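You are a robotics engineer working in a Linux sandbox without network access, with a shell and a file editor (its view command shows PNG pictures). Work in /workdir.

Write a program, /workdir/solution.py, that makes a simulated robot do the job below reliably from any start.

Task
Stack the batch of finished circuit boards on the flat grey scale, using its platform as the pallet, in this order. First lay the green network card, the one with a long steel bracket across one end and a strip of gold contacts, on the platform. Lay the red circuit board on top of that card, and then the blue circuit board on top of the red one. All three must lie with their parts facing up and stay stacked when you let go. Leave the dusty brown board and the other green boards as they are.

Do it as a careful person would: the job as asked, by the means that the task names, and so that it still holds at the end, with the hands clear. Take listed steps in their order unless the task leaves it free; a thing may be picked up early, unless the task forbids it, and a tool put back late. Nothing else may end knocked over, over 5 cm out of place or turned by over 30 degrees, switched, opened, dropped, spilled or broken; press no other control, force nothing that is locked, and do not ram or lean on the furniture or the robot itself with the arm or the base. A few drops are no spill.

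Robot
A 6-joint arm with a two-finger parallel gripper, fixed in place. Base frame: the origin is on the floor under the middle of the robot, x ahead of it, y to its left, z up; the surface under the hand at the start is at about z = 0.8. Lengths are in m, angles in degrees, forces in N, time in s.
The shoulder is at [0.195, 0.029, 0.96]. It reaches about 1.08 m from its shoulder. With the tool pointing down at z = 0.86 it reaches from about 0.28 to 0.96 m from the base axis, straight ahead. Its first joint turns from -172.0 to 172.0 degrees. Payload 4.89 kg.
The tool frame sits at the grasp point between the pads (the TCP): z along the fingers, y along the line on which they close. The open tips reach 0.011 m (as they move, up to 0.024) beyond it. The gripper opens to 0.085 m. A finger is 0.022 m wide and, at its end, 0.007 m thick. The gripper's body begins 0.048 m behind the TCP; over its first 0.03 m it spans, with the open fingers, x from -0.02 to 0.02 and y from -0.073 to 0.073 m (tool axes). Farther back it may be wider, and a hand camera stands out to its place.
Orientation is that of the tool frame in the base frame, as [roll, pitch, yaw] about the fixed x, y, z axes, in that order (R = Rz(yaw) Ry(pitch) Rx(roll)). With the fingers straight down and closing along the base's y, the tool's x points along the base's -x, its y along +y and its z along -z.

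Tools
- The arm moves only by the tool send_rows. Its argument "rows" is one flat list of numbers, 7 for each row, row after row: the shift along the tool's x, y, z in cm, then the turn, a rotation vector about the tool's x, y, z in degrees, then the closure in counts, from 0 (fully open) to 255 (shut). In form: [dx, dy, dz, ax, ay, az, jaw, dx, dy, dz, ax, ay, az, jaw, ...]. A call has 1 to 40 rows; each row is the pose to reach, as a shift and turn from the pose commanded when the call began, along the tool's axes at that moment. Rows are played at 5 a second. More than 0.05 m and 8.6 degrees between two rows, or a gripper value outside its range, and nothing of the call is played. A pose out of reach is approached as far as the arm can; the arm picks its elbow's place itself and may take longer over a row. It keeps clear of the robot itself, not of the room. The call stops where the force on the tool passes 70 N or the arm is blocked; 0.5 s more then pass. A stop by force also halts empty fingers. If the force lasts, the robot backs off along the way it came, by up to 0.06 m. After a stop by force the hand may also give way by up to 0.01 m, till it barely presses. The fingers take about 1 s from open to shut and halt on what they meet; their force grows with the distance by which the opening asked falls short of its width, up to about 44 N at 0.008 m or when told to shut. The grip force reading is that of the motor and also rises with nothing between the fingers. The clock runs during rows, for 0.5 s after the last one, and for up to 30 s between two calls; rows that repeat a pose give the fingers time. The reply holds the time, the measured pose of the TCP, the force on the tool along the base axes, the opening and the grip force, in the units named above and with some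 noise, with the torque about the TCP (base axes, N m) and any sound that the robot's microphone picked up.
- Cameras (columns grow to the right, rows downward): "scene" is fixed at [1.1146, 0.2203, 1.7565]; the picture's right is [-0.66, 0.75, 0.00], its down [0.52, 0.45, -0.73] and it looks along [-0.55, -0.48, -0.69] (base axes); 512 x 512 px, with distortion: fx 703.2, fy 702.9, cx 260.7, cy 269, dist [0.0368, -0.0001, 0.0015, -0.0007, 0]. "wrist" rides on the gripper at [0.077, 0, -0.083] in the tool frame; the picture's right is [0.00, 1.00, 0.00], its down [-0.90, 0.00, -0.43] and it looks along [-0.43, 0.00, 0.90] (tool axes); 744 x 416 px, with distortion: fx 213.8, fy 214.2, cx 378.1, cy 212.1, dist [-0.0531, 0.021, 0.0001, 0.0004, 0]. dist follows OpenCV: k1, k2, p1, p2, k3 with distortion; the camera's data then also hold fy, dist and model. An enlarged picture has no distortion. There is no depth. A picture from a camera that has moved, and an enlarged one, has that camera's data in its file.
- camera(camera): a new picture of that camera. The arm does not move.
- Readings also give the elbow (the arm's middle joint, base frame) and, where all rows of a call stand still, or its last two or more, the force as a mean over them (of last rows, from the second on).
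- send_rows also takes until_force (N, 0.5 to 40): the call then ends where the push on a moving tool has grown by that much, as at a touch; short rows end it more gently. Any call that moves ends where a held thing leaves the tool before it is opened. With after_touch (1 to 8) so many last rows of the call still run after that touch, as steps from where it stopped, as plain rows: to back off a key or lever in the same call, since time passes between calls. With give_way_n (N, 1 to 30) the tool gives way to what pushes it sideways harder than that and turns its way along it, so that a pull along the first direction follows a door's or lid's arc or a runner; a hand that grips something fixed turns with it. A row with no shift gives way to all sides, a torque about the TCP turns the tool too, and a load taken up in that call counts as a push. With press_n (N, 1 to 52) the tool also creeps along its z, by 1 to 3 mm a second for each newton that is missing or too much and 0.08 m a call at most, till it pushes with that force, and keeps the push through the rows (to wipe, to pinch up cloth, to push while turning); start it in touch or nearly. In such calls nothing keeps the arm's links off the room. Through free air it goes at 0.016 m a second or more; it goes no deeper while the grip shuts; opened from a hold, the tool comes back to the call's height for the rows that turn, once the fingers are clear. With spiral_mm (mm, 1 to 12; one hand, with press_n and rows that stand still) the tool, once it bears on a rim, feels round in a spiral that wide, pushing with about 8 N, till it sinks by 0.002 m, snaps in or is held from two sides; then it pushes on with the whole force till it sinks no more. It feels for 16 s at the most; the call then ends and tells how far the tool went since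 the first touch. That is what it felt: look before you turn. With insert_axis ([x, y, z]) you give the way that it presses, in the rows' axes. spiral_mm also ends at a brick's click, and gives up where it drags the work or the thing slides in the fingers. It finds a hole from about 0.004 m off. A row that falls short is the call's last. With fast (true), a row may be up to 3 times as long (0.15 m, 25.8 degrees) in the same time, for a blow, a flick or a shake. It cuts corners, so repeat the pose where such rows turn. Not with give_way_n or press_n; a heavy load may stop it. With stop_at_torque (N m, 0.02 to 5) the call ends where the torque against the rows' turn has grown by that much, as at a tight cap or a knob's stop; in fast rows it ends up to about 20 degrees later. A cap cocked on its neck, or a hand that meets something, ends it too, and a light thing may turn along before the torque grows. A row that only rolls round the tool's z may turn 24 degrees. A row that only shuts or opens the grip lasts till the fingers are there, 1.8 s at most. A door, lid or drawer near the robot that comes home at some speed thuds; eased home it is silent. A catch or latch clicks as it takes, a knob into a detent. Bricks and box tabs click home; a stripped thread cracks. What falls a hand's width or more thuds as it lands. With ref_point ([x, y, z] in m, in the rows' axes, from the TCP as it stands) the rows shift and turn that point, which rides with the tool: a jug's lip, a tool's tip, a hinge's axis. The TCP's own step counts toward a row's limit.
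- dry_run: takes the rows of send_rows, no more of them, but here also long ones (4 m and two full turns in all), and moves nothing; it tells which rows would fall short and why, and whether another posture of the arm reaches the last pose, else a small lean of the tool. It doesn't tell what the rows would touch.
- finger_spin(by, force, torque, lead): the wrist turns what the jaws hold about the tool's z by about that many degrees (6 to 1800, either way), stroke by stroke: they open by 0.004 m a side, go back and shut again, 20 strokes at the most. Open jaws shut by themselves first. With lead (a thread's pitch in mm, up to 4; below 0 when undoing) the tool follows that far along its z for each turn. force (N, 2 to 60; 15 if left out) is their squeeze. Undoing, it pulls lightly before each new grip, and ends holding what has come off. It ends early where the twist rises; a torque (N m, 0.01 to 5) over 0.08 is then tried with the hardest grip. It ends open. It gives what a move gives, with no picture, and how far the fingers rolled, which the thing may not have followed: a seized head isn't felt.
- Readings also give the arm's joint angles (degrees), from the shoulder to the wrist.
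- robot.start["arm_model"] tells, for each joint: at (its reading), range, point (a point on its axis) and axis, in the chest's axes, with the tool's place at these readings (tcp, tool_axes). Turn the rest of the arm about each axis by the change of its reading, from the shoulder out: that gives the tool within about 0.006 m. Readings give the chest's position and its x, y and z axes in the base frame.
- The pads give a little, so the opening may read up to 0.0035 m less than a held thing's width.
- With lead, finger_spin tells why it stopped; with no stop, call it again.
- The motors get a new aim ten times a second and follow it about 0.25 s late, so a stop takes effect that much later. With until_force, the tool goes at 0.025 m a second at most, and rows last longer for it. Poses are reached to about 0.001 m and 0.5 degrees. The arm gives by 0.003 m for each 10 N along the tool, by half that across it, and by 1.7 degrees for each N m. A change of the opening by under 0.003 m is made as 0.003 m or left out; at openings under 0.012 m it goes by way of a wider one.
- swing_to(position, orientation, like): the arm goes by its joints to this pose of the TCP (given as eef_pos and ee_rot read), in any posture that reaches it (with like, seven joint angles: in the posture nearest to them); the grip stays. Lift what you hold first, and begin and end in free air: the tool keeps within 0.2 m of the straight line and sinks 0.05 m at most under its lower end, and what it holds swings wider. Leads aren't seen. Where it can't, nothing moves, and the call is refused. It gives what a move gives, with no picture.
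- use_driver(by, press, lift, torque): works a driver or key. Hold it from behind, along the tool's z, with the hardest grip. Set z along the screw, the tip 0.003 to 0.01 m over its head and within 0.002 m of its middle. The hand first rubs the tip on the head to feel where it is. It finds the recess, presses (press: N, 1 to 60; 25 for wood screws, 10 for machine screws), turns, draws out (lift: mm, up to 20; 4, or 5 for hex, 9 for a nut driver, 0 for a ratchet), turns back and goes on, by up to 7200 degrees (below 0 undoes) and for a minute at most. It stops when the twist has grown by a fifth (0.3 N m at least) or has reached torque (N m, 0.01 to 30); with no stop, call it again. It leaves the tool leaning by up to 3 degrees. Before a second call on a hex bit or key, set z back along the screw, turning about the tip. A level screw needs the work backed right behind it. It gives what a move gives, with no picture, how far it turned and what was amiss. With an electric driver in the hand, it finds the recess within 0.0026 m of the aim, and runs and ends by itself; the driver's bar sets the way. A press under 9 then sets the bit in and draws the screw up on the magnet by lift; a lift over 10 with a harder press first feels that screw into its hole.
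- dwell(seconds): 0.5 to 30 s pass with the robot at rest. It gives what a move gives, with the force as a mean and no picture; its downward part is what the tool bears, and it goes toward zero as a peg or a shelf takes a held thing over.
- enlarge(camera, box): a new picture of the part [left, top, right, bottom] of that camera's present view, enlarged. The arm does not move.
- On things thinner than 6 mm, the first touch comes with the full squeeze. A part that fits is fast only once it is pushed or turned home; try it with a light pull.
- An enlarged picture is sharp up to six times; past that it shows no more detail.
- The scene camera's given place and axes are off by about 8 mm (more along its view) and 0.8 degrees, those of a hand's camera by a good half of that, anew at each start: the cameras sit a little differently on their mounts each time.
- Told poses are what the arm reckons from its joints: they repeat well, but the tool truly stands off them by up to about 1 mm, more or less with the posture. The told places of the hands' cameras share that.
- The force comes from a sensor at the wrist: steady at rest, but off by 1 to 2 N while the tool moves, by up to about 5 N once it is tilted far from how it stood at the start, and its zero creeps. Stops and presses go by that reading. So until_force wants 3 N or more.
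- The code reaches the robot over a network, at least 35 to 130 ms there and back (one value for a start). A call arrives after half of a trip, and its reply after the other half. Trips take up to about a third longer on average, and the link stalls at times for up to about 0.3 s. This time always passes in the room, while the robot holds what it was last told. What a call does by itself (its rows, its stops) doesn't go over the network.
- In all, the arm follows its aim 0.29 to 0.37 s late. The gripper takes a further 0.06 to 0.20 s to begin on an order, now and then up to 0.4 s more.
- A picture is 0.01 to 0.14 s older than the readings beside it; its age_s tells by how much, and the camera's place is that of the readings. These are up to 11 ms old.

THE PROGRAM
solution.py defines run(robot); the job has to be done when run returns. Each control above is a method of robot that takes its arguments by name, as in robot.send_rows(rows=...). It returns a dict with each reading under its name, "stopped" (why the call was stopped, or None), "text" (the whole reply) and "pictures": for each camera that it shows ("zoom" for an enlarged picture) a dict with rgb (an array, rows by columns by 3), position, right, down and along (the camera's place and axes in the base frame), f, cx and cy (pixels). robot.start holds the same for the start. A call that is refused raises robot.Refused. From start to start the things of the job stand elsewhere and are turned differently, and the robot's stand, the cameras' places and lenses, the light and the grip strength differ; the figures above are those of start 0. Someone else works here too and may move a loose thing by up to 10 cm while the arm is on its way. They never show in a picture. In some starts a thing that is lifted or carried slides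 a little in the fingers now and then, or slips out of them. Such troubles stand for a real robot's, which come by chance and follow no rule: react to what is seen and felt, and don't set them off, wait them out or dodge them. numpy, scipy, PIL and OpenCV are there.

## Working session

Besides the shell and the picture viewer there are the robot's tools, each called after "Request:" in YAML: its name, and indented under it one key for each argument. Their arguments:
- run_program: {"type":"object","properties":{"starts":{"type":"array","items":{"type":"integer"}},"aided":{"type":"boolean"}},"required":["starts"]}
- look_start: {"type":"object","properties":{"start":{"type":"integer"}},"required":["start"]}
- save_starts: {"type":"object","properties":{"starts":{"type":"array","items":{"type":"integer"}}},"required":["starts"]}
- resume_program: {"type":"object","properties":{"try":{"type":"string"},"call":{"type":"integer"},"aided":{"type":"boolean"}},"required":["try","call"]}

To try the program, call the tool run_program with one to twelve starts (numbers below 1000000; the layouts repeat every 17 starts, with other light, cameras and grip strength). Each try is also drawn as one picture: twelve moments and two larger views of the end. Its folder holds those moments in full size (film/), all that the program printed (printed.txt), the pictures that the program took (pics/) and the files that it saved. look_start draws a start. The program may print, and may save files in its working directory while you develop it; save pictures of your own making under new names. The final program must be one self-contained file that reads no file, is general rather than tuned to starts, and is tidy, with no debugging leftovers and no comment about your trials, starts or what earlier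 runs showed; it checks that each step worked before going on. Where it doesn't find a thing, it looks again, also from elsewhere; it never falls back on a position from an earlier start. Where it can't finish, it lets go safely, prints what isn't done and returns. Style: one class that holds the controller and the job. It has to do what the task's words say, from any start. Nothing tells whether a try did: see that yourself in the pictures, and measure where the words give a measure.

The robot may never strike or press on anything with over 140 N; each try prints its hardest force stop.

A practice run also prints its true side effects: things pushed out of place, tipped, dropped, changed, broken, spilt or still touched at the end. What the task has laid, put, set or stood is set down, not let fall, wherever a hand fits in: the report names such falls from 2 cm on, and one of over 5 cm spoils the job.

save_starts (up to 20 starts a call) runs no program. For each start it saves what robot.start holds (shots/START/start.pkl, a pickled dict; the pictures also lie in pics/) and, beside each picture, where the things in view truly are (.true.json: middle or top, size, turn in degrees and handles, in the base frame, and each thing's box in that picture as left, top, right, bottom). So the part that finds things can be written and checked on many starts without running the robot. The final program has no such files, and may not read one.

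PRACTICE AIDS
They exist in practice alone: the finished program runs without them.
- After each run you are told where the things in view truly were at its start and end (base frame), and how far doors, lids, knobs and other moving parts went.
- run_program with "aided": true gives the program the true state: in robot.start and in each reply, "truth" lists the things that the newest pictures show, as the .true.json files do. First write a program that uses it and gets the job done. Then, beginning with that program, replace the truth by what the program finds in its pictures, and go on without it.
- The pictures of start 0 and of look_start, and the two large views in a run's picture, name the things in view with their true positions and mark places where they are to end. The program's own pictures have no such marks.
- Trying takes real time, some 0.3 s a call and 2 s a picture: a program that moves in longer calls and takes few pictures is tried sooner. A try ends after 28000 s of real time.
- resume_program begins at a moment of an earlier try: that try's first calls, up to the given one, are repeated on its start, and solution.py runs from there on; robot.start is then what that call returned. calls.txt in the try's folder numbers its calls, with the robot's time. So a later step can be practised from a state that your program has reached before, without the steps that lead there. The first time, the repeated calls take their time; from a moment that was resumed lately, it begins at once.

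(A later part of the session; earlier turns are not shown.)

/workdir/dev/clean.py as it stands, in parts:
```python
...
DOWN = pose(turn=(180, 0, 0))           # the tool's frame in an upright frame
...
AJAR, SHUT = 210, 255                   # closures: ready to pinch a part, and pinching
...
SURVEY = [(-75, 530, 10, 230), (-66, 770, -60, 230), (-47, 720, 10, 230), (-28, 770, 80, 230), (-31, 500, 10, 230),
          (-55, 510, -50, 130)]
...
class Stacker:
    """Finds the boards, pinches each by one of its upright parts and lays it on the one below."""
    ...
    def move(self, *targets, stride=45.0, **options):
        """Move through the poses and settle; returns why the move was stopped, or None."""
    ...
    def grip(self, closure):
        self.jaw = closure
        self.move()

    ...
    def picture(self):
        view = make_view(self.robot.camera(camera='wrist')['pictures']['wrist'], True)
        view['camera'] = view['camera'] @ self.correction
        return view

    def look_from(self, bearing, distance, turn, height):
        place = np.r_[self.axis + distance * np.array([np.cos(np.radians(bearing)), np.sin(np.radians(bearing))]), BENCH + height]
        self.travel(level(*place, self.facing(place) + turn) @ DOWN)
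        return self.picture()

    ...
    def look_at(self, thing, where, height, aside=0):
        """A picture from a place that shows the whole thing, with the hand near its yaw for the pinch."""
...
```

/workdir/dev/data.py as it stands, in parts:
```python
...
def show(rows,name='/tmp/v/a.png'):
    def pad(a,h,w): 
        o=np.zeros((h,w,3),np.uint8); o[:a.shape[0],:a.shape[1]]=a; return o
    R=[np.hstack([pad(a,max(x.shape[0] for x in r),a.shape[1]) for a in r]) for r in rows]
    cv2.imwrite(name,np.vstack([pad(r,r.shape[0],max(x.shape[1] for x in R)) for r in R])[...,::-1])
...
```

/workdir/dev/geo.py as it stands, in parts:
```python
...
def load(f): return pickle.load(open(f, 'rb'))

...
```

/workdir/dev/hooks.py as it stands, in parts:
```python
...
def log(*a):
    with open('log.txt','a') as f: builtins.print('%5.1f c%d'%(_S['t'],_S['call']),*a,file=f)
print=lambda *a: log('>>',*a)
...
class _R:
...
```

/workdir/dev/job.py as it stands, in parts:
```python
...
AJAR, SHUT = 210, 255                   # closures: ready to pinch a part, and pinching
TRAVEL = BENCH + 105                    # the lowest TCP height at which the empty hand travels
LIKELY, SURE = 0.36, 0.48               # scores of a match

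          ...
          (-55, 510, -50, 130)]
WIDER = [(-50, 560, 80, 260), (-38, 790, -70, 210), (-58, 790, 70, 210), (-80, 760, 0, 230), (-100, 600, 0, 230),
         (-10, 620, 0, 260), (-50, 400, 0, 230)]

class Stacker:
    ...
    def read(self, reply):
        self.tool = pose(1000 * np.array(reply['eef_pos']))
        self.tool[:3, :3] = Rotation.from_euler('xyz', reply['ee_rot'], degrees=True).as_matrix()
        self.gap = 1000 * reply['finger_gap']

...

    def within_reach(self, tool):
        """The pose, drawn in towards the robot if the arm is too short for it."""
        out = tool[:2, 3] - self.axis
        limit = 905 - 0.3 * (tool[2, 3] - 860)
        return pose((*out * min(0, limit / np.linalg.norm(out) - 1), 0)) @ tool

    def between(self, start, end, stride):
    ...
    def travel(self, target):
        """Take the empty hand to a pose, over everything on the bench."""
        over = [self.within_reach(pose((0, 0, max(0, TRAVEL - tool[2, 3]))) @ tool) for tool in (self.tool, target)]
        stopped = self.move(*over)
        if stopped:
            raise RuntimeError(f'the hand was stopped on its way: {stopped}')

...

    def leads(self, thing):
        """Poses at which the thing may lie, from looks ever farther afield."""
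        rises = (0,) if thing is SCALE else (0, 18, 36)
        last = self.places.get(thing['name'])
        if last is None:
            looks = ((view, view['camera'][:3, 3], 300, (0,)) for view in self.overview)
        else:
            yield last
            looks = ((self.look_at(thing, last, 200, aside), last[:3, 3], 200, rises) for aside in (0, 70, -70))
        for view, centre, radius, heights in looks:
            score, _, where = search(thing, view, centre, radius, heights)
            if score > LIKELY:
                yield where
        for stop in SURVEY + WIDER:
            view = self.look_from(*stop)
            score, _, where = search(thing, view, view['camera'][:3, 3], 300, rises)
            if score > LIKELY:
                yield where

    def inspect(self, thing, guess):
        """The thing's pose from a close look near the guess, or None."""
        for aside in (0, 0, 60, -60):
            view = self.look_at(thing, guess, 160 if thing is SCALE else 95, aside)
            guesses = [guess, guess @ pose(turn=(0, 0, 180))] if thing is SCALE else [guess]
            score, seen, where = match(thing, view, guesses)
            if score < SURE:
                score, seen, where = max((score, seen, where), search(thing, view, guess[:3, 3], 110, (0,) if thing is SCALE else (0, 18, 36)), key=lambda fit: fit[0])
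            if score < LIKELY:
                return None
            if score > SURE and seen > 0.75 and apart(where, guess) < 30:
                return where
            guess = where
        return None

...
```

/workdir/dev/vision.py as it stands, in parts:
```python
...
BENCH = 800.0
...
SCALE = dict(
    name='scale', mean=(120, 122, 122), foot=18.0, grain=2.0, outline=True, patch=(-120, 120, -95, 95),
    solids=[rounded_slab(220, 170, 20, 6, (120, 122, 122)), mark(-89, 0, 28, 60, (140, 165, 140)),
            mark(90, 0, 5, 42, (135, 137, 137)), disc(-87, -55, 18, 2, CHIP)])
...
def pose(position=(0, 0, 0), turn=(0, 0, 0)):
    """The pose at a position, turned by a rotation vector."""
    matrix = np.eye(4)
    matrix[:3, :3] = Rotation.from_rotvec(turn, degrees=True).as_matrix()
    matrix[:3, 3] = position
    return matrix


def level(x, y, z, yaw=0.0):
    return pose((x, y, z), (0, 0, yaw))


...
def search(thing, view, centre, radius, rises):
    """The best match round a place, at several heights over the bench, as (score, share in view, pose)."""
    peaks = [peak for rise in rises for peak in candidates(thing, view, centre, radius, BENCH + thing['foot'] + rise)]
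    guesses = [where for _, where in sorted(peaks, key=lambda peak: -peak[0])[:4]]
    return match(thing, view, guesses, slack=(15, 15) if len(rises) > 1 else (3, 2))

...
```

```bash
cd /workdir && cat dev/hooks.py && cat dev/data.py && ls dev runs && cat runs/015_start0/log.txt
```

```text
import pickle, time, builtins
_N={'scale':'parts scale','network card':'network card','red board':'donor board','blue board':'blue circuit board'}
_S={'truth':{},'t':0,'n':0,'call':0,'views':[]}
def log(*a):
    with open('log.txt','a') as f: builtins.print('%5.1f c%d'%(_S['t'],_S['call']),*a,file=f)
print=lambda *a: log('>>',*a)
def _p(W): return '(%.1f %.1f %.1f y%.1f t%.1f)'%(*W[:3,3],yaw_of(W),tilt_of(W))
def _t(th,W=None):
    t=_S['truth'].get(_N[th['name']])
    if not t: return ''
    yaw=wrap(t['yaw']+(90 if th['name'][0] in 'sn' else 0))
    if W is None: return 'T(%d %d %d y%d t%d)'%(*np.round(np.array(t['centre'])*1000),yaw,t['tilt'])
    return 'dT(%.1f %.1f y%.1f; z%d t%d)'%(W[0,3]-t['centre'][0]*1000,W[1,3]-t['centre'][1]*1000,wrap(yaw_of(W)-yaw),t['centre'][2]*1000,t['tilt'])
class _R:
    def __init__(s,r): s.r=r; s.start=r.start; s.Refused=r.Refused
    def camera(s,**k):
        r=s.r.camera(**k); _S['call']+=1; _S['truth']={t['name']:t for t in r.get('truth',[])}; return r
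    def send_rows(s,**k):
        r=s.r.send_rows(**k); _S['call']+=1; _S['t']=r['time_s']
        if r['stopped'] or 'out of reach' in r['text'] or 'until_force' in k or 'thud' in r['text'] or abs(r['finger_gap']-_S.get('gap',0))>0.0007:
            log('   rows',len(k['rows'])//7,'z%.1f'%(r['eef_pos'][2]*1000),'F',r.get('mean force',r['wrist_force'])[2],'gap',r['finger_gap'],(r['stopped'] or '')[-40:],'REACH' if 'out of reach' in r['text'] else '','THUD' if 'thud' in r['text'] else '')
        _S['gap']=r['finger_gap']
        return r
_match=match
def match(th,view,guesses,**k):
    r=_match(th,view,guesses,**k); log('   match',th['name'][:4],'v%s'%view.get('id'),len(guesses),'%.2f %.2f'%r[:2],_p(r[2]),_t(th,r[2])); return r
_cal=calibrate
def calibrate(v):
    r=_cal(v); log('cal',np.round(r[0][:3,3],1),np.round(turn_of(r[0]),2),r[1]); return r
_plan=plan_route
def plan_route(h,a,b):
    r=_plan(h,a,b); log('   route',np.int32(r[::max(1,len(r)//5)]).tolist()); _S.setdefault('routes',[]).append((h,r)); return r
def _wrap(name):
    f=getattr(Stacker,name)
    def g(self,*a,**k):
        log(name,*[x['name'] if isinstance(x,dict) else _p(x) for x in a]); return f(self,*a,**k)
    setattr(Stacker,name,g)
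for _n in ('find','pick_up','haul','set_down','park'): _wrap(_n)
_pic=Stacker.picture
def _picture(self):
    v=_pic(self); v['id']=_S['call']; _S['views'].append({k:x for k,x in dict(v,tool=self.tool,truth=_S['truth'],held=self.held and self.held['name']).items() if k not in ('rgb','mask')}); return v
Stacker.picture=_picture
_ch=Stacker.check_hold
def _check(self):
    a=self.in_hand; r=_ch(self)
    if r is not None: o=inverse(a)@self.in_hand; log('   hand change',np.round(o[:3,3],1),np.round(turn_of(o),1))
    return r
Stacker.check_hold=_check
def run(robot):
    t=time.process_time(); s=Stacker(_R(robot))
    try: s.run()
    finally:
        pickle.dump(dict(views=_S['views'],C=s.correction,routes=_S.get('routes'),heights=s.heights),open('state.pkl','wb')); log('cpu',round(time.process_time()-t))
import pickle, glob, json, sys, time
sys.path.insert(0,'/workdir/dev')
from vision import *
NAMES={'scale':'parts scale','network card':'network card','red board':'donor board','blue board':'blue circuit board'}
def true_pose(thing, t):
    yaw=t['yaw']+(90 if thing in (SCALE,CARD) else 0) if False else t['yaw']+(90 if thing['name'] in ('scale','network card') else 0)
    z={'scale':818,'network card':805.8}.get(thing['name'],801.6)
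    return level(t['centre'][0]*1000,t['centre'][1]*1000,z,yaw)
def load_run(d):
    v=pickle.load(open(d+'/views.pkl','rb'))
    views=[make_view(x[1],True) for x in v]; T={}
    for x in v: T.update({t['name']:t for t in x[2]})
    return views,T,v
def err(W,Tr):
    o=inverse(Tr)@W; return np.round(np.r_[o[:3,3],turn_of(o)],1)
np.set_printoptions(suppress=True,linewidth=200)
def pair(th,view,W,step=0.25,m=8,gain=1.0):
    b=bounds_of(th,m); step*=th['grain']
    eye=carry(inverse(W),view['camera'][:3,3])
    d=render(th,eye,b,step); p,vis=sample(view,carry(W,lattice(b,step)))
    p=np.clip(p*gain,0,255)*(0.5+0.5*vis[...,None])
    return np.uint8(p[::-1]),np.uint8(d[::-1,:,:3]+(1-d[::-1,:,3:])*90)
def show(rows,name='/tmp/v/a.png'):
    def pad(a,h,w): 
        o=np.zeros((h,w,3),np.uint8); o[:a.shape[0],:a.shape[1]]=a; return o
    R=[np.hstack([pad(a,max(x.shape[0] for x in r),a.shape[1]) for a in r]) for r in rows]
    cv2.imwrite(name,np.vstack([pad(r,r.shape[0],max(x.shape[1] for x in R)) for r in R])[...,::-1])
def cal_run(d):
    views,T,raw=load_run(d); C=np.load(d+'/C.npy')
    for v in views: v['camera']=v['camera']@C
    return views,T
dev:
blu.pkl
build
clean.py
data.py
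geo.py
hooks.py
job.py
motion.py
net.pkl
opt.py
py
red.pkl
vision.py

runs:
002_start0
003_start0
004_start0
005_start0
006_start0
007_start0
007_start3
008_start0
009_start1
009_start2
009_start4
009_start5
009_start6
009_start7
010_start1
012_start8
013_start11
013_start13
013_start15
014_start12
014_start9
015_start0
  1.9 c1    rows 2 z1026.3 F -0.01 gap 0.0149   
 22.7 c13 cal [ 3.7  1.  -4.9] [-0.53 -0.22 -0.3 ] 1840
 22.7 c13 find scale
 22.7 c13    match scal v3 3 0.67 0.95 (-78.1 -473.0 823.2 y44.8 t1.2) dT(-559.1 -247.0 y89.8; z809 t0)
 33.7 c14    rows 14 z974.6 F 0.7 gap 0.0149  REACH 
 33.7 c15    match scal v15 2 0.20 0.88 (-94.3 -467.1 825.5 y42.7 t12.4) 
 33.7 c15    match scal v15 3 0.17 0.96 (-66.6 -438.4 814.6 y43.6 t5.6) 
 33.7 c15    match scal v5 3 0.51 0.70 (675.7 -816.1 812.0 y44.8 t3.8) 
 43.4 c16    rows 21 z971.4 F 0.4 gap 0.0149 e commanded pose is now the measured one  
 43.4 c16 >> Giving up: the hand was stopped on its way: stopped in row 21: the arm was blocked; the commanded pose is now the measured one
 45.1 c17 >> Not done: the network card is not on the scale.
 45.1 c17 >> Not done: the red board is not on the network card.
 45.1 c17 >> Not done: the blue board is not on the red board.
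 45.1 c17 cpu 13
```

View /workdir/start0/pics/000_scene.png

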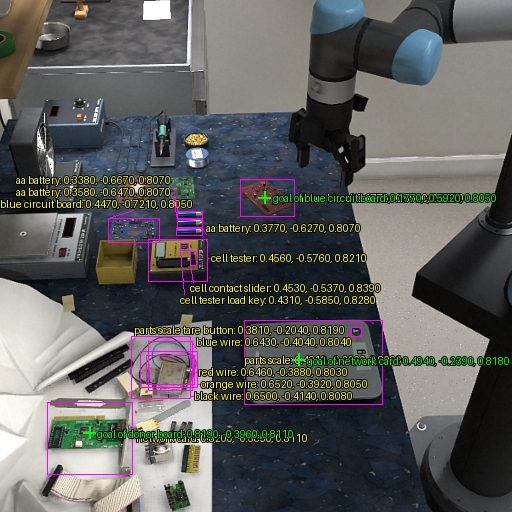

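```bash
cd /workdir && ls runs/015_start0 runs/015_start0/film runs/015_start0/pics && cat runs/015_start0/calls.txt | cut -c1-200 && cat runs/015_start0/printed.txt | head; cat dev/py
```

```text
runs/015_start0:
calls.txt
film
film.png
log.txt
pics
printed.txt
solution.py
state.pkl

runs/015_start0/film:
00_0s.png
01_5s.png
02_5s.png
03_12s.png
04_12s.png
05_19s.png
06_19s.png
07_34s.png
08_34s.png
09_43s.png
10_43s.png
11_45s.png

runs/015_start0/pics:
000_scene.json
000_scene.png
000_wrist.json
000_wrist.png
004_wrist.json
004_wrist.png
006_wrist.json
006_wrist.png
009_wrist.json
009_wrist.png
011_wrist.json
011_wrist.png
014_wrist.json
014_wrist.png
016_wrist.json
016_wrist.png
019_wrist.json
019_wrist.png
1 1.9 s send_rows
2 5.2 s send_rows
3 5.3 s camera
4 8.2 s send_rows
5 8.2 s camera
6 12.0 s send_rows
7 12.0 s camera
8 15.8 s send_rows
9 15.8 s camera
10 19.1 s send_rows
11 19.2 s camera
12 22.7 s send_rows
13 22.8 s camera
14 33.7 s send_rows
15 33.8 s camera
16 43.4 s send_rows
17 45.1 s send_rows
#!/bin/bash
cd /workdir; PYTHONPATH=$PYTHONPATH:/workdir/dev exec python "$@"
```

```bash
cd /workdir && python -c "
import cv2,numpy as np
a=cv2.imread('runs/015_start0/film/09_43s.png');print(a.shape)
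b=cv2.imread('runs/015_start0/film/11_45s.png')
cv2.imwrite('/tmp/v/a.png',np.hstack([a,b]) if a.shape[1]<800 else a)
"
```

```text
(400, 640, 3)
```

View /tmp/v/a.png

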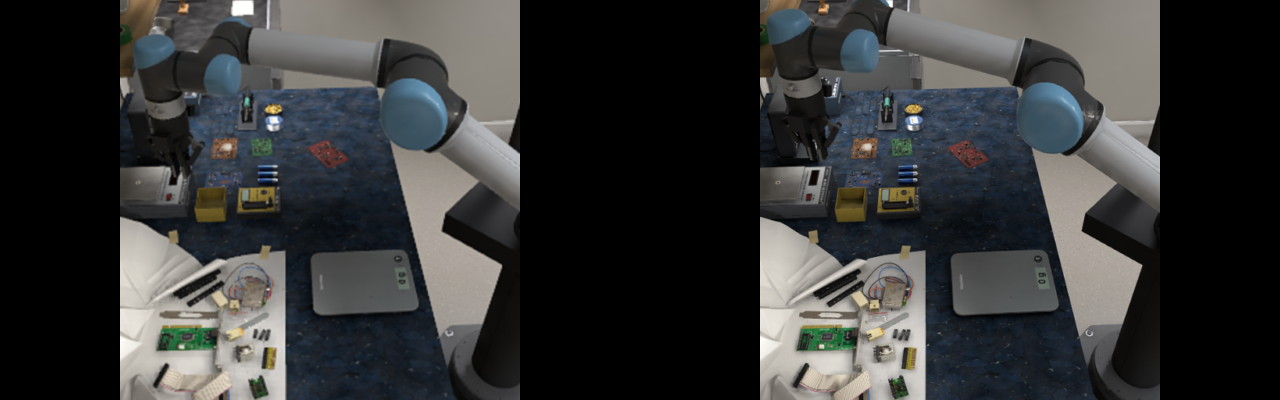

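```bash
cd /workdir && cat > /tmp/exp.py <<'EOF'

def run(robot):
    class R(_R):
        def send_rows(s,**k):
            r=s.r.send_rows(**k); log(len(k['rows'])//7, r['eef_pos'], r['ee_rot'], r['joint angles'], r['text'][:300].replace('\n',' | ')); return r
    s=Stacker(R(robot))
    log(robot.start['arm_model'])
    s.look_from(*SURVEY[-1])
    s.look_at(SCALE, level(-78.1,-473,823,44.8),160)
    try: s.look_at(SCALE, level(675.7,-816.1,812,44.8),160)
    except Exception as e: log(e)
EOF
dev/build /tmp/exp.py
```

```text
(no output)
```

Request:
run_program:
  starts: [0]

```text
start 0: the program ran to its end; ended at 13 s after 5 calls; force stops 0; side effects: none; picture: runs/016_start0/film.png
truly, at the start (base frame, m): network card middle [0.82, -0.385, 0.811], turned -137.0 degrees; parts scale pan top [0.494, -0.239, 0.818], turned -135.0 degrees; donor board middle [0.177, -0.592, 0.805], turned 74.0 degrees; blue circuit board middle [0.447, -0.721, 0.805], turned 131.0 degrees; parts scale tare button middle [0.381, -0.204, 0.819], slid to -0.0 (shut 0.0, open 0.002); cell contact slider middle [0.453, -0.537, 0.839], slid to 0.0 (shut 0.0, open 0.007); cell tester load key middle [0.431, -0.585, 0.828], slid to -0.0 (shut 0.0, open 0.002); parts scale middle [0.481, -0.226, 0.809], turned -135.0 degrees; cell tester middle [0.456, -0.576, 0.821], turned -135.0 degrees; aa battery middle [0.377, -0.627, 0.807], turned -45.0 degrees; aa battery middle [0.358, -0.647, 0.807], turned -45.0 degrees; aa battery middle [0.338, -0.667, 0.807], turned -45.0 degrees; blue wire middle [0.643, -0.404, 0.804]; red wire middle [0.646, -0.388, 0.803]; black wire middle [0.65, -0.414, 0.808]; orange wire middle [0.652, -0.392, 0.805]
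truly, at the end (base frame, m): network card middle [0.82, -0.385, 0.811], turned -137.0 degrees; parts scale pan top [0.494, -0.239, 0.818], turned -135.0 degrees; donor board middle [0.177, -0.592, 0.805], turned 74.0 degrees; blue circuit board middle [0.447, -0.721, 0.805], turned 131.0 degrees; board preheater power switch middle [0.614, -0.724, 0.851], slid to 0.0 (shut 0.0, open 0.012); used cell box middle [0.543, -0.653, 0.821], turned -135.0 degrees; board preheater middle [0.615, -0.799, 0.828], turned -135.0 degrees; cell tester middle [0.456, -0.576, 0.821], turned -135.0 degrees; sprung cell contact middle [0.459, -0.542, 0.836], slid to -0.0 (shut 0.0, open 0.004); cell contact slider middle [0.453, -0.537, 0.839], slid to 0.0 (shut 0.0, open 0.007); cell tester load key middle [0.431, -0.585, 0.828], slid to -0.0 (shut 0.0, open 0.002); long drive rail middle [0.716, -0.497, 0.805], turned 169.0 degrees; slim drive rail middle [0.725, -0.485, 0.805], turned 171.0 degrees; aa battery middle [0.377, -0.627, 0.807], turned -45.0 degrees; board preheater plug middle [0.732, -0.916, 0.93], turned -135.0 degrees; short drive rail middle [0.724, -0.459, 0.805], turned 175.0 degrees
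truly, parts that move: parts scale tare button slides from 0 (shut) to 2 (open) mm: -0 at the start, -0 to -0 on the way, -0 at the end; cell contact slider slides from 0 (shut) to 7 (open) mm: 0 at the start, 0 to 0 on the way, 0 at the end; cell tester load key slides from 0 (shut) to 2 (open) mm: -0 at the start, -0 to -0 on the way, -0 at the end; board preheater power switch slides from 0 (shut) to 12 (open) mm: 0 at the start, 0 to 0 on the way, 0 at the end; sprung cell contact slides from 0 (shut) to 4 (open) mm: -0 at the start, -0 to -0 on the way, -0 at the end
```

```bash
cd /workdir && cat runs/016_start0/log.txt | cut -c1-1200
```

```text
  0.0 c0 {'at': [-77.91, -8.93, 0.0, 115.41, 106.42, 90.1, -77.95], 'range': [[-170.0, 170.0], [-95.0, 112.0], [0.0, 0.0], [2.0, 164.0], [-66.0, 273.0], [-170.0, 170.0], [-175.0, 175.0]], 'point': [[0.06, 0.0, 0.0], [0.1949, 0.0289, 0.0], [0.1949, 0.0289, 0.0], [0.053, 0.066, 0.4198], [0.1317, -0.3016, 0.3087], [0.2559, -0.275, 0.3087], [0.2767, -0.3727, 0.2086]], 'axis': [[0.0, 0.0, 1.0], [0.9778, 0.2094, 0.0], [0.0, 0.0, 0.0], [0.9778, 0.2094, 0.0], [-0.9778, -0.2094, 0.0], [-0.2094, 0.9778, 0.001], [-0.0019, 0.0006, -1.0]], 'slides': [False, False, False, False, False, False, False], 'tcp': [0.2764, -0.3726, 0.0665], 'tool_axes': [[-1.0, -0.0007, 0.0019], [-0.0007, 1.0, 0.0006], [-0.0019, 0.0006, -1.0]]}
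  0.0 c0 18 [0.3527, -0.4175, 0.9302] [179.9, 0.2, 60.5] [-70.1, 8.0, 0.0, 114.1, 122.4, 90.1, 49.4] time_s: 4.3 | eef_pos: [0.3527, -0.4175, 0.9302] | ee_rot: [179.9, 0.2, 60.5] | wrist_force: [-0.7, 0.2, 0.6] | mean force: [-0.18, -0.25, 0.38] | moment: [-0.03, -0.1, 0.0] | finger_gap: 0.0853 | gripper_force: 0.0 | joint angles: [-70.1, 8.0, 0.0, 114.1, 122.4, 90.1, 49.4] | elbow: [0.0869, -0.0538, 1.3809] | joints 
  0.0 c1 14 [-0.0202, -0.4971, 0.973] [180.0, -0.4, 59.1] [-114.6, 4.4, 0.0, 110.9, 114.9, 90.0, 6.3] time_s: 7.3 | eef_pos: [-0.0202, -0.4971, 0.973] | ee_rot: [180.0, -0.4, 59.1] | wrist_force: [0.0, 0.1, 0.3] | moment: [0.01, 0.01, -0.02] | finger_gap: 0.0853 | gripper_force: 0.1 | joint angles: [-114.6, 4.4, 0.0, 110.9, 114.9, 90.0, 6.3] | elbow: [0.0531, -0.033, 1.384] | out of reach, approached as far as the ar
  0.0 c2 21 [0.5984, -0.6611, 0.9706] [179.5, -0.6, -153.0] [-59.7, 56.2, 0.0, 31.3, 86.9, 90.6, -86.7] time_s: 13.1 | eef_pos: [0.5984, -0.6611, 0.9706] | ee_rot: [179.5, -0.6, -153.0] | wrist_force: [-0.6, 0.5, 0.1] | moment: [-0.08, -0.1, -0.01] | finger_gap: 0.0853 | gripper_force: 0.0 | joint angles: [-59.7, 56.2, 0.0, 31.3, 86.9, 90.6, -86.7] | elbow: [0.2441, -0.3019, 1.196] | joints allow a turn about the tool'
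  0.0 c2 the hand was stopped on its way: stopped in row 21: the arm was blocked; the commanded pose is now the measured one
```

```bash
cd /workdir && cat > /tmp/exp.py <<'EOF'

def run(robot):
    class R(_R):
        def send_rows(s,**k):
            d=s.r.dry_run(rows=k['rows']); log('DRY',d['text'][:700].replace('\n',' | '))
            r=s.r.send_rows(**k); log(len(k['rows'])//7, r['time_s'], r['eef_pos'], r['ee_rot'], r['joint angles'], r['text'].split('elbow')[1].replace('\n',' | ')); log(np.round(k['rows'],1).reshape(-1,7)[[0,1,2,-4,-3,-2,-1],:6].tolist()); return r
    s=Stacker(R(robot))
    s.look_from(*SURVEY[-1])
    s.look_at(SCALE, level(-78.1,-473,823,44.8),160)
    try: s.look_at(SCALE, level(675.7,-816.1,812,44.8),160)
    except Exception as e: log(e)
EOF
dev/build /tmp/exp.py
```

```text
(no output)
```

Request:
run_program:
  starts: [0]
  aided: true

```text
start 0: the program ran to its end; ended at 12 s after 8 calls; force stops 0; side effects: none; picture: runs/017_start0/film.png
truly, at the start (base frame, m): network card middle [0.82, -0.385, 0.811], turned -137.0 degrees; parts scale pan top [0.494, -0.239, 0.818], turned -135.0 degrees; donor board middle [0.177, -0.592, 0.805], turned 74.0 degrees; blue circuit board middle [0.447, -0.721, 0.805], turned 131.0 degrees; parts scale tare button middle [0.381, -0.204, 0.819], slid to -0.0 (shut 0.0, open 0.002); cell contact slider middle [0.453, -0.537, 0.839], slid to 0.0 (shut 0.0, open 0.007); cell tester load key middle [0.431, -0.585, 0.828], slid to -0.0 (shut 0.0, open 0.002); parts scale middle [0.481, -0.226, 0.809], turned -135.0 degrees; cell tester middle [0.456, -0.576, 0.821], turned -135.0 degrees; aa battery middle [0.377, -0.627, 0.807], turned -45.0 degrees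; aa battery middle [0.358, -0.647, 0.807], turned -45.0 degrees; aa battery middle [0.338, -0.667, 0.807], turned -45.0 degrees; blue wire middle [0.643, -0.404, 0.804]; red wire middle [0.646, -0.388, 0.803]; black wire middle [0.65, -0.414, 0.808]; orange wire middle [0.652, -0.392, 0.805]
truly, at the end (base frame, m): network card middle [0.82, -0.385, 0.811], turned -137.0 degrees; parts scale pan top [0.494, -0.239, 0.818], turned -135.0 degrees; donor board middle [0.177, -0.592, 0.805], turned 74.0 degrees; blue circuit board middle [0.447, -0.721, 0.805], turned 131.0 degrees; board preheater power switch middle [0.614, -0.724, 0.851], slid to 0.0 (shut 0.0, open 0.012); used cell box middle [0.543, -0.653, 0.821], turned -135.0 degrees; board preheater middle [0.615, -0.799, 0.828], turned -135.0 degrees; cell tester middle [0.456, -0.576, 0.821], turned -135.0 degrees; sprung cell contact middle [0.459, -0.542, 0.836], slid to -0.0 (shut 0.0, open 0.004); cell contact slider middle [0.453, -0.537, 0.839], slid to 0.0 (shut 0.0, open 0.007); cell tester load key middle [0.431, -0.585, 0.828], slid to -0.0 (shut 0.0, open 0.002); long drive rail middle [0.716, -0.497, 0.805], turned 169.0 degrees; board preheater plug middle [0.732, -0.916, 0.93], turned -135.0 degrees; slim drive rail middle [0.725, -0.485, 0.805], turned 171.0 degrees; aa battery middle [0.377, -0.627, 0.807], turned -45.0 degrees; board preheater cord middle [0.715, -0.898, 0.836]
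truly, parts that move: parts scale tare button slides from 0 (shut) to 2 (open) mm: -0 at the start, -0 to -0 on the way, -0 at the end; cell contact slider slides from 0 (shut) to 7 (open) mm: 0 at the start, 0 to 0 on the way, 0 at the end; cell tester load key slides from 0 (shut) to 2 (open) mm: -0 at the start, -0 to -0 on the way, -0 at the end; board preheater power switch slides from 0 (shut) to 12 (open) mm: 0 at the start, 0 to 0 on the way, 0 at the end; sprung cell contact slides from 0 (shut) to 4 (open) mm: -0 at the start, -0 to -0 on the way, -0 at the end
```

```bash
cd /workdir && cat runs/017_start0/log.txt | cut -c1-1200
```

```text
  0.0 c0 DRY every row is in reach
  0.0 c0 18 4.4 [0.3528, -0.4177, 0.93] [-179.7, 0.1, 60.6] [-70.1, 8.2, 0.0, 113.8, 121.9, 90.3, 49.3] : [0.0869, -0.0548, 1.3809] | joints allow a turn about the tool's z of: [120.0, -220.0] | chest position: [-0.0001, 0.0, 0.96] | chest axes: [[1.0, 0.0, 0.0], [0.0, 1.0, 0.0], [0.0, 0.0, 1.0]]
  0.0 c0 [[0.0, 0.0, 0.0, 0.0, -0.0, 0.0], [-0.5, -0.3, 0.6, -0.0, -0.0, 8.0], [-1.0, -0.6, 1.3, -0.0, -0.0, 15.9], [-7.1, -4.2, 9.0, -0.1, -0.1, 111.6], [-7.6, -4.5, 9.6, -0.1, -0.1, 119.6], [-7.6, -4.5, 9.6, -0.1, -0.1, 119.6], [-7.6, -4.5, 9.6, -0.1, -0.1, 119.6]]
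  0.0 c1 DRY would fall short: row 10, 11, 12, 13, 14 (row 10: the arm would meet the robot's body; short by 0.004 m and 0.0 degrees; no clear posture reaches the last pose from here; it does with the tool turned by [16.0, 26.0, 0.0] degrees about the base axes)
  0.0 c1 14 7.2 [-0.0184, -0.496, 0.9712] [179.8, -0.1, 58.9] [-114.6, 4.2, 0.0, 111.6, 115.7, 89.8, 6.5] : [0.0531, -0.031, 1.384] | out of reach, approached as far as the arm can: row 10 (row 10: the arm would meet the robot's body; short by 0.004 m and 0.0 degrees) | joints allow a turn about the tool's z of: [160.0, -180.0] | chest position: [-0.0002, 0.0, 0.96] | chest axes: [[1.0, -0.0001, 0.0001], [0.0001, 1.0, 0.0], [-0.0001, 0.0, 1.0]]
  0.0 c1 [[0.0, 0.0, -0.0, 0.0, -0.0, 0.0], [-2.8, -3.2, -0.5, -0.0, 0.0, 0.2], [-5.6, -6.4, -0.9, -0.1, 0.0, 0.4], [-28.2, -31.8, -4.6, -0.3, 0.1, 1.8], [-31.0, -35.0, -5.1, -0.3, 0.1, 2.0], [-31.0, -35.0, -5.1, -0.3, 0.1, 2.0], [-31.0, -35.0, -5.1, -0.3, 0.1, 2.0]]
  0.0 c2 DRY every row is in reach
  0.0 c2 21 12.3 [0.609, -0.6681, 0.972] [-179.8, -0.4, -152.3] [-59.4, 58.8, 0.0, 26.4, 85.3, 90.4, -87.1] : [0.2511, -0.3089, 1.18] | joints allow a turn about the tool's z of: [260.0, -80.0] | the wrist leant on something, up to 205 N | chest position: [-0.0002, 0.0, 0.96] | chest axes: [[1.0, 0.0, 0.0002], [0.0, 1.0, 0.0], [-0.0002, 0.0, 1.0]] | stops so far: 1 | stopped in row 21: the arm was blocked; the commanded pose is now the measured one
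  0.0 c2 [[0.0, -0.0, 0.0, 0.0, -0.0, -0.0], [0.9, 3.3, 0.0, 0.0, 0.0, -7.9], [1.9, 6.7, 0.0, 0.0, 0.0, -15.9], [16.1, 56.7, 0.2, 0.2, 0.2, -134.9], [17.0, 60.1, 0.2, 0.2, 0.2, -142.8], [18.0, 63.4, 0.2, 0.2, 0.2, -150.7], [18.0, 63.4, 0.2, 0.2, 0.2, -150.7]]
  0.0 c2 the hand was stopped on its way: stopped in row 21: the arm was blocked; the commanded pose is now the measured one
```

```bash
cd /workdir && cat > /tmp/exp.py <<'EOF'

def run(robot):
    s=Stacker(_R(robot))
    s.grip(AJAR)
    out=[]
    def at(x,y,z,lean):
        t=level(x,y,z,-45)@pose(turn=(0,-lean,0))@DOWN
        t=t@pose(turn=(0,0,0))
        return t
    s.move(level(400,-400,1100,135)@DOWN)
    for (x,y,z) in ((420,-420,1130),(420,-420,1280),(520,-300,1130)):
        t=level(x,y,z,135)@pose(turn=(0,60,0))@DOWN
        log(s.move(t,stride=30), s.tool[:3,2].round(2), s.tool[:3,3].round())
        out.append(s.picture())
    pickle.dump(out,open('v.pkl','wb'))
EOF
dev/build /tmp/exp.py
```

```text
(no output)
```

Request:
run_program:
  starts: [0]
  aided: true

```text
start 0: the program ran to its end; ended at 12 s after 8 calls; force stops 0; side effects: none; picture: runs/018_start0/film.png
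truly, at the start (base frame, m): network card middle [0.82, -0.385, 0.811], turned -137.0 degrees; parts scale pan top [0.494, -0.239, 0.818], turned -135.0 degrees; donor board middle [0.177, -0.592, 0.805], turned 74.0 degrees; blue circuit board middle [0.447, -0.721, 0.805], turned 131.0 degrees; parts scale tare button middle [0.381, -0.204, 0.819], slid to -0.0 (shut 0.0, open 0.002); cell contact slider middle [0.453, -0.537, 0.839], slid to 0.0 (shut 0.0, open 0.007); cell tester load key middle [0.431, -0.585, 0.828], slid to -0.0 (shut 0.0, open 0.002); parts scale middle [0.481, -0.226, 0.809], turned -135.0 degrees; cell tester middle [0.456, -0.576, 0.821], turned -135.0 degrees; aa battery middle [0.377, -0.627, 0.807], turned -45.0 degrees; aa battery middle [0.358, -0.647, 0.807], turned -45.0 degrees; aa battery middle [0.338, -0.667, 0.807], turned -45.0 degrees; blue wire middle [0.643, -0.404, 0.804]; red wire middle [0.646, -0.388, 0.803]; black wire middle [0.65, -0.414, 0.808]; orange wire middle [0.652, -0.392, 0.805]
truly, at the end (base frame, m): network card middle [0.82, -0.385, 0.811], turned -137.0 degrees; parts scale pan top [0.494, -0.239, 0.818], turned -135.0 degrees; donor board middle [0.177, -0.592, 0.805], turned 74.0 degrees; blue circuit board middle [0.447, -0.721, 0.805], turned 131.0 degrees; parts scale middle [0.481, -0.226, 0.809], turned -135.0 degrees; tin signal modulator middle [0.661, -0.368, 0.813], turned -143.0 degrees; parts scale tare button middle [0.381, -0.204, 0.819], slid to -0.0 (shut 0.0, open 0.002); red wire middle [0.646, -0.388, 0.803]; orange wire middle [0.652, -0.392, 0.805]; blue wire middle [0.643, -0.404, 0.804]; black wire middle [0.65, -0.414, 0.808]; black wire middle [0.657, -0.405, 0.807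]; 20-pin memory chip marked 006 middle [0.71, -0.285, 0.805], turned -147.0 degrees; 20-pin memory chip marked 005 middle [0.717, -0.293, 0.805], turned -157.0 degrees; cell contact slider middle [0.453, -0.537, 0.839], slid to 0.0 (shut 0.0, open 0.007); nylon socket middle [0.707, -0.387, 0.809], turned -133.0 degrees
truly, parts that move: parts scale tare button slides from 0 (shut) to 2 (open) mm: -0 at the start, -0 to -0 on the way, -0 at the end; cell contact slider slides from 0 (shut) to 7 (open) mm: 0 at the start, 0 to 0 on the way, 0 at the end; cell tester load key slides from 0 (shut) to 2 (open) mm: -0 at the start, -0 to -0 on the way, -0 at the end
```

```bash
cd /workdir && cat runs/018_start0/log.txt | cut -c1-300; dev/py -c "
from data import *
v=pickle.load(open('runs/018_start0/v.pkl','rb'))
show([[v[0]['rgb'],v[1]['rgb']],[v[2]['rgb']]])
"
```

```text
  1.9 c1    rows 2 z1026.3 F -0.01 gap 0.0149   
  6.9 c3 None [ 0.61 -0.61 -0.5 ] [ 420. -420. 1130.]
  9.1 c5 None [ 0.61 -0.61 -0.5 ] [ 420. -419. 1280.]
 11.9 c7 None [ 0.62 -0.61 -0.5 ] [ 520. -300. 1130.]
```

View /tmp/v/a.png

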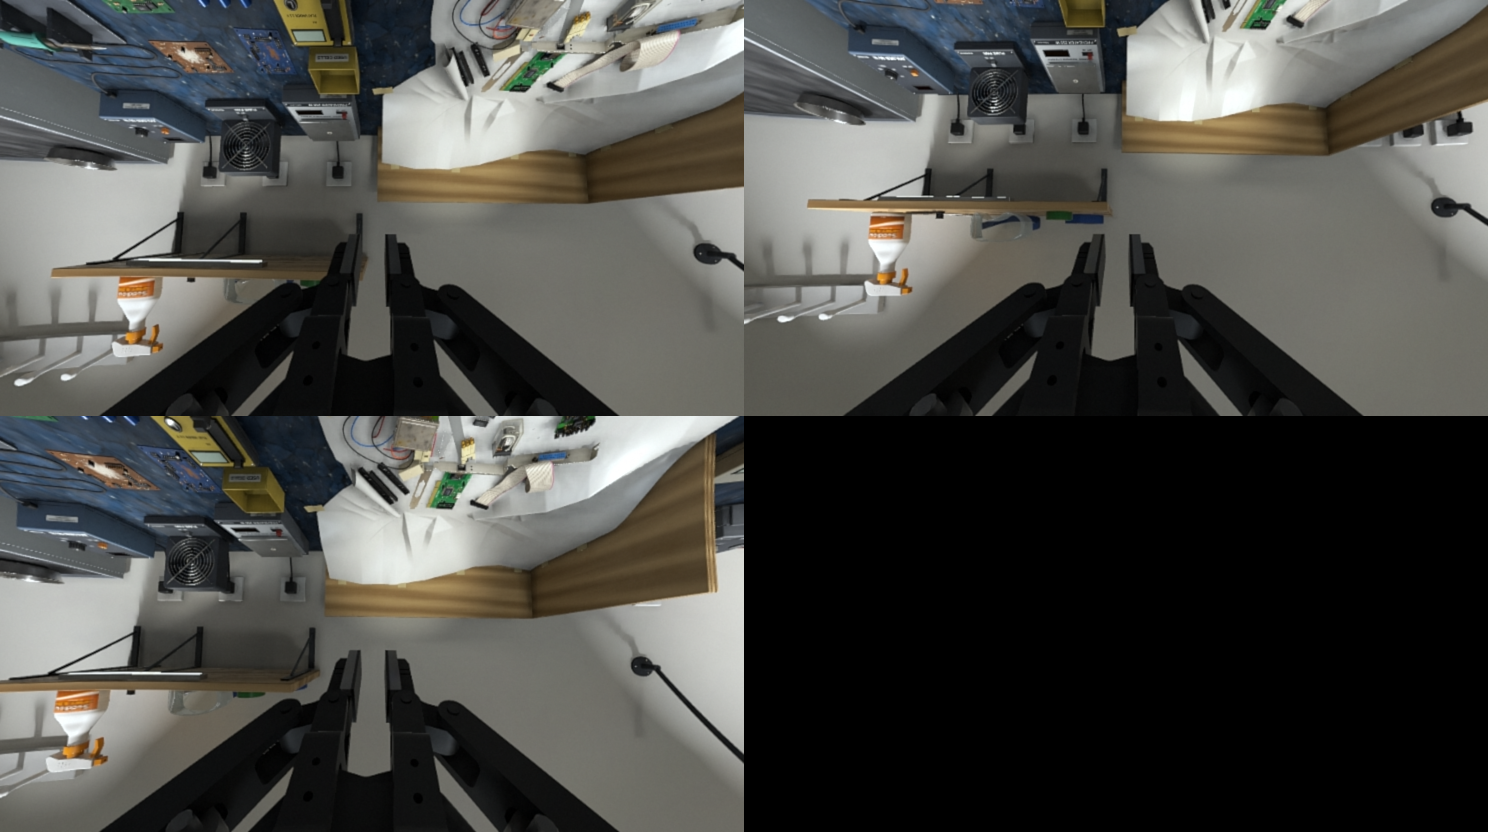

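```bash
cd /workdir && cat > /tmp/t.py <<'EOF'
from data import *
v=pickle.load(open('runs/018_start0/v.pkl','rb'))
C=pose([3.7,1,-4.9],[-0.53,-0.22,-0.3])
def ray(w,p):
    K=np.array([[w['focal'][0],0,w['centre'][0]],[0,w['focal'][1],w['centre'][1]],[0,0,1]])
    q=cv2.undistortPoints(np.float64([[p]]),K,np.array(w['dist'],float))[0,0]
    cam=w['camera']@C; d=cam[:3,:3]@np.r_[q,1]; return cam[:3,3],d/np.linalg.norm(d)
def tri(*obs):
    A=np.zeros((3,3));b=np.zeros(3)
    for i,p in obs:
        o,d=ray(v[i],p); M=np.eye(3)-np.outer(d,d); A+=M;b+=M@o
    P=np.linalg.solve(A,b); return P.round(), 'v',round((P[0]-P[1])*.7071),'u',round((-P[0]-P[1])*.7071)
print('shelf far-left corner under', tri((0,(52,269)),(1,(808-744,200))))
print('shelf right corner', tri((1,(1108-744,203)),(2,(305,683-416))))
print('lamp', tri((0,(262,262)),(1,(1008-744,198)),(2,(202,675-416))))
print('booth corner', tri((0,(588,203)),(1,(1328-744,155)),(2,(533,618-416))))
print('booth left', tri((0,(378,201)),(1,(1122-744,152)),(2,(324,615-416))))
print('fan top', tri((0,(219,176)),(1,(968-744,124)),(2,(163,590-416))), tri((0,(279,177)),(1,(1028-744,124)),(2,(229,591-416))))
print('lampbase', tri((0,(706,253)),(1,(1444-744,207)),(2,(642,665-416))))
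for p in ((712,592-416),(708,436-416)):
    o,d=ray(v[2],p)
    for z in (800,1040): 
        P=o+d*(z-o[2])/d[2]; print(p,z,P.round(),'v',round((P[0]-P[1])*.7071),'u',round((-P[0]-P[1])*.7071))
EOF
dev/py /tmp/t.py; dev/py - <<'EOF'
from data import *
import glob,json
for s in range(17):
    T=json.load(open(f'shots/{s}/pics/000_scene.true.json')) if glob.glob(f'shots/{s}/pics/000_scene.true.json') else None
    if T is None: print(glob.glob(f'shots/{s}/*')+glob.glob(f'shots/{s}/*/*')); break
    T=T if isinstance(T,list) else T.get('things',T)
    d={t['name']:t for t in T}
    out=[]
    for n in ('parts scale','network card','donor board','blue circuit board','cell tester','board preheater'):
        if n in d:
            c=np.array(d[n].get('centre'))*1000; out.append('%s v%d u%d r%d'%(n[:5],(c[0]-c[1])*.7071,(-c[0]-c[1])*.7071,np.hypot(c[0]-60,c[1])))
    print(s,' | '.join(out))
EOF
```

```text
shelf far-left corner under (array([  172., -1159.,  1199.]), 'v', 941, 'u', 698)
shelf right corner (array([ 685., -720., 1202.]), 'v', 993, 'u', 25)
lamp (array([ 501., -881., 1188.]), 'v', 977, 'u', 269)
booth corner (array([1238., -331., 1029.]), 'v', 1109, 'u', -641)
booth left (array([ 778., -777., 1028.]), 'v', 1099, 'u', 0)
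fan top (array([  425., -1027.,   972.]), 'v', 1026, 'u', 426) (array([ 556., -936.,  965.]), 'v', 1055, 'u', 269)
lampbase (array([1602.,  -79., 1181.]), 'v', 1188, 'u', -1077)
(712, 176) 800 [2683.  296.  800.] v 1687 u -2107
(712, 176) 1040 [ 920. -107. 1040.] v 726 u -575
(708, 20) 800 [996. -89. 800.] v 768 u -641
(708, 20) 1040 [ 560. -189. 1040.] v 529 u -262
0 parts v499 u-180 r477 | netwo v852 u-307 r851 | donor v543 u293 r603 | blue  v825 u193 r818 | cell  v729 u84 r698
1 parts v500 u-130 r466 | netwo v852 u-258 r837 | donor v430 u185 r450 | blue  v818 u242 r826
2 netwo v852 u-307 r851 | donor v448 u270 r512 | blue  v829 u224 r830 | cell  v729 u84 r698
3 parts v499 u-180 r477 | netwo v852 u-307 r851 | donor v453 u74 r427 | blue  v806 u207 r804 | cell  v729 u84 r698
4 netwo v801 u-257 r789 | donor v448 u278 r517 | blue  v766 u258 r784 | cell  v679 u135 r661
5 netwo v852 u-307 r851 | donor v460 u57 r429 | blue  v830 u214 r828 | cell  v729 u84 r698
6 parts v500 u-130 r466 | netwo v852 u-258 r837 | donor v584 u180 r586 | blue  v825 u274 r845 | cell  v730 u135 r710
7 parts v499 u-180 r477 | netwo v852 u-307 r851 | donor v558 u50 r524 | blue  v830 u214 r828
8 parts v499 u-180 r477 | netwo v852 u-307 r851 | donor v462 u106 r445 | blue  v831 u-26 r789 | cell  v729 u84 r698
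9 parts v449 u-230 r448 | netwo v801 u-357 r822 | donor v519 u120 r503 | blue  v779 u164 r766 | cell  v679 u34 r641
10 parts v499 u-229 r494 | netwo v852 u-357 r868 | donor v415 u194 r441 | blue  v786 u147 r767 | cell  v729 u35 r691
11 parts v550 u-179 r525 | netwo v901 u-307 r899 | donor v564 u292 r620 | blue  v847 u185 r837 | cell  v780 u84 r749
12 parts v449 u-130 r416 | netwo v801 u-257 r789 | donor v527 u156 r524 | blue  v779 u265 r799 | cell  v679 u135 r661
13 netwo v852 u-258 r837 | donor v477 u219 r508 | blue  v830 u264 r845 | cell  v730 u135 r710
14 parts v499 u-129 r465 | netwo v852 u-258 r837 | donor v480 u19 r442 | blue  v830 u264 r845 | cell  v730 u135 r710
15 parts v499 u-180 r477 | netwo v852 u-307 r851 | donor v528 u293 r590 | blue  v808 u214 r807 | cell  v729 u84 r698
16 parts v499 u-180 r477 | netwo v852 u-307 r851 | donor v560 u16 r520 | blue  v804 u222 r806
```

```bash
cd /workdir && python - <<'EOF'
import re
s=open('dev/job.py').read()
s=s.replace('''TRAVEL = BENCH + 105                    # the lowest TCP height at which the empty hand travels
''','''TRAVEL = BENCH + 90                     # the lowest TCP height at which the empty hand travels
NEAR, REACH = 790, 905                  # distances from the first joint: to the shelf over the bench, and at full stretch
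''')
s=s.replace('''WIDER = [(-50, 560, 80, 260), (-38, 790, -70, 210), (-58, 790, 70, 210), (-80, 760, 0, 230), (-100, 600, 0, 230),
         (-10, 620, 0, 260), (-50, 400, 0, 230)]''','''WIDER = [(-50, 560, 80, 260), (-38, 780, -70, 210), (-58, 780, 70, 210), (-80, 740, 0, 230), (-88, 540, 0, 230),
         (-10, 620, 0, 260), (-50, 420, 0, 230)]''')
s=s.replace('''    def within_reach(self, tool):
        """The pose, drawn in towards the robot if the arm is too short for it."""
        out = tool[:2, 3] - self.axis
        limit = 905 - 0.3 * (tool[2, 3] - 860)
        return pose((*out * min(0, limit / np.linalg.norm(out) - 1), 0)) @ tool
''','''    def distance(self, where):
        return np.linalg.norm(where[:2, 3] - self.axis)

    def drawn_in(self, tool, limit):
        """The pose, no farther from the first joint than the limit."""
        return pose((*(tool[:2, 3] - self.axis) * min(0, limit / self.distance(tool) - 1), 0)) @ tool

    def within_reach(self, tool):
        """The nearest pose that the arm reaches; far out, only a low wrist is clear of the shelf."""
        return self.drawn_in(tool, NEAR if tool[2, 3] > TRAVEL + 10 else REACH - 0.3 * (tool[2, 3] - 860))
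''')
s=s.replace('''        over = [self.within_reach(pose((0, 0, max(0, TRAVEL - tool[2, 3]))) @ tool) for tool in (self.tool, target)]
        stopped = self.move(*over)
''','''        way = [self.within_reach(pose((0, 0, max(0, TRAVEL - tool[2, 3]))) @ tool) for tool in (self.tool, target)]
        if abs(way[0][2, 3] - way[1][2, 3]) > 10:
            way[1:1] = [self.drawn_in(tool, NEAR) for tool in way if self.distance(tool) > NEAR + 1]
        stopped = self.move(*way)
''')
a=s.index('    def leads(self, thing):'); b=s.index('    def inspect(self')
s=s[:a]+'''    def spot(self, thing, views, rises):
        """The likely poses of a thing in the views, within the arm's reach, the best first."""
        fits = [search(thing, view, view['camera'][:3, 3], 300, rises) for view in views]
        fits.sort(key=lambda fit: -fit[0])
        return [where for score, _, where in fits if score > LIKELY and self.distance(where) < REACH + 40]

    def leads(self, thing):
        """Poses at which the thing may lie, from looks ever farther afield."""
        rises = (0,) if thing is SCALE else (0, 18, 36)
        last = self.places.get(thing['name'])
        if last is None:
            yield from self.spot(thing, self.overview, (0,))[:2]
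        else:
            yield last
            for aside in (0, 70, -70):
                yield from self.spot(thing, [self.look_at(thing, last, 200, aside)], rises)
        for stop in SURVEY + WIDER:
            yield from self.spot(thing, [self.look_from(*stop)], rises)

'''+s[b:]
s=s.replace("160 if thing is SCALE else 95","160 if thing is SCALE else 85")
open('dev/job.py','w').write(s)
h=open('dev/hooks.py').read()
h=h.replace("'THUD' if 'thud' in r['text'] else '')","'THUD' if 'thud' in r['text'] else '', 'LEANT' if 'leant' in r['text'] else '')").replace("or 'thud' in r['text'] or abs","or 'thud' in r['text'] or 'leant' in r['text'] or abs")
open('dev/hooks.py','w').write(h)
EOF
dev/build
```

```text
(no output)
```

Request:
run_program:
  starts: [0]
  aided: true

```text
start 0: the program ran to its end; ended at 3290 s after 1774 calls; force stops 0; side effects: none; picture: runs/019_start0/film.png
truly, at the start (base frame, m): network card middle [0.82, -0.385, 0.811], turned -137.0 degrees; parts scale pan top [0.494, -0.239, 0.818], turned -135.0 degrees; donor board middle [0.177, -0.592, 0.805], turned 74.0 degrees; blue circuit board middle [0.447, -0.721, 0.805], turned 131.0 degrees; parts scale tare button middle [0.381, -0.204, 0.819], slid to -0.0 (shut 0.0, open 0.002); cell contact slider middle [0.453, -0.537, 0.839], slid to 0.0 (shut 0.0, open 0.007); cell tester load key middle [0.431, -0.585, 0.828], slid to -0.0 (shut 0.0, open 0.002); parts scale middle [0.481, -0.226, 0.809], turned -135.0 degrees; cell tester middle [0.456, -0.576, 0.821], turned -135.0 degrees; aa battery middle [0.377, -0.627, 0.807], turned -45.0 degrees; aa battery middle [0.358, -0.647, 0.807], turned -45.0 degrees; aa battery middle [0.338, -0.667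, 0.807], turned -45.0 degrees; blue wire middle [0.643, -0.404, 0.804]; red wire middle [0.646, -0.388, 0.803]; black wire middle [0.65, -0.414, 0.808]; orange wire middle [0.652, -0.392, 0.805]
truly, at the end (base frame, m): network card middle [0.34, -0.412, 0.809], turned 45.0 degrees; parts scale pan top [0.494, -0.239, 0.818], turned -135.0 degrees; donor board middle [0.177, -0.592, 0.805], turned 74.0 degrees; blue circuit board middle [0.447, -0.721, 0.805], turned 131.0 degrees; parts scale middle [0.481, -0.226, 0.809], turned -135.0 degrees; parts scale tare button middle [0.381, -0.204, 0.819], slid to -0.0 (shut 0.0, open 0.002); tin signal modulator middle [0.661, -0.368, 0.813], turned -143.0 degrees; red wire middle [0.646, -0.388, 0.803]; orange wire middle [0.652, -0.392, 0.805]; blue wire middle [0.643, -0.404, 0.804]; 20-pin memory chip marked 006 middle [0.71, -0.285, 0.805], turned -147.0 degrees; black wire middle [0.657, -0.405, 0.807]; black wire middle [0.65, -0.414, 0.808]; 20-pin memory chip marked 005 middle [0.717, -0.293, 0.805], turned -157.0 degrees; 16-pin memory chip middle [0.724, -0.306, 0.805], turned -143.0 degrees; slot cover middle [0.72, -0.336, 0.805], turned -104.0 degrees
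truly, parts that move: parts scale tare button slides from 0 (shut) to 2 (open) mm: -0 at the start, -0 to -0 on the way, -0 at the end; cell contact slider slides from 0 (shut) to 7 (open) mm: 0 at the start, 0 to 0 on the way, 0 at the end; cell tester load key slides from 0 (shut) to 2 (open) mm: -0 at the start, -0 to -0 on the way, -0 at the end; board preheater power switch slides from 0 (shut) to 12 (open) mm: 0 at the start, 0 to 0 on the way, 0 at the end; sprung cell contact slides from 0 (shut) to 4 (open) mm: -0 at the start, -0 to -0 on the way, -0 at the end
```

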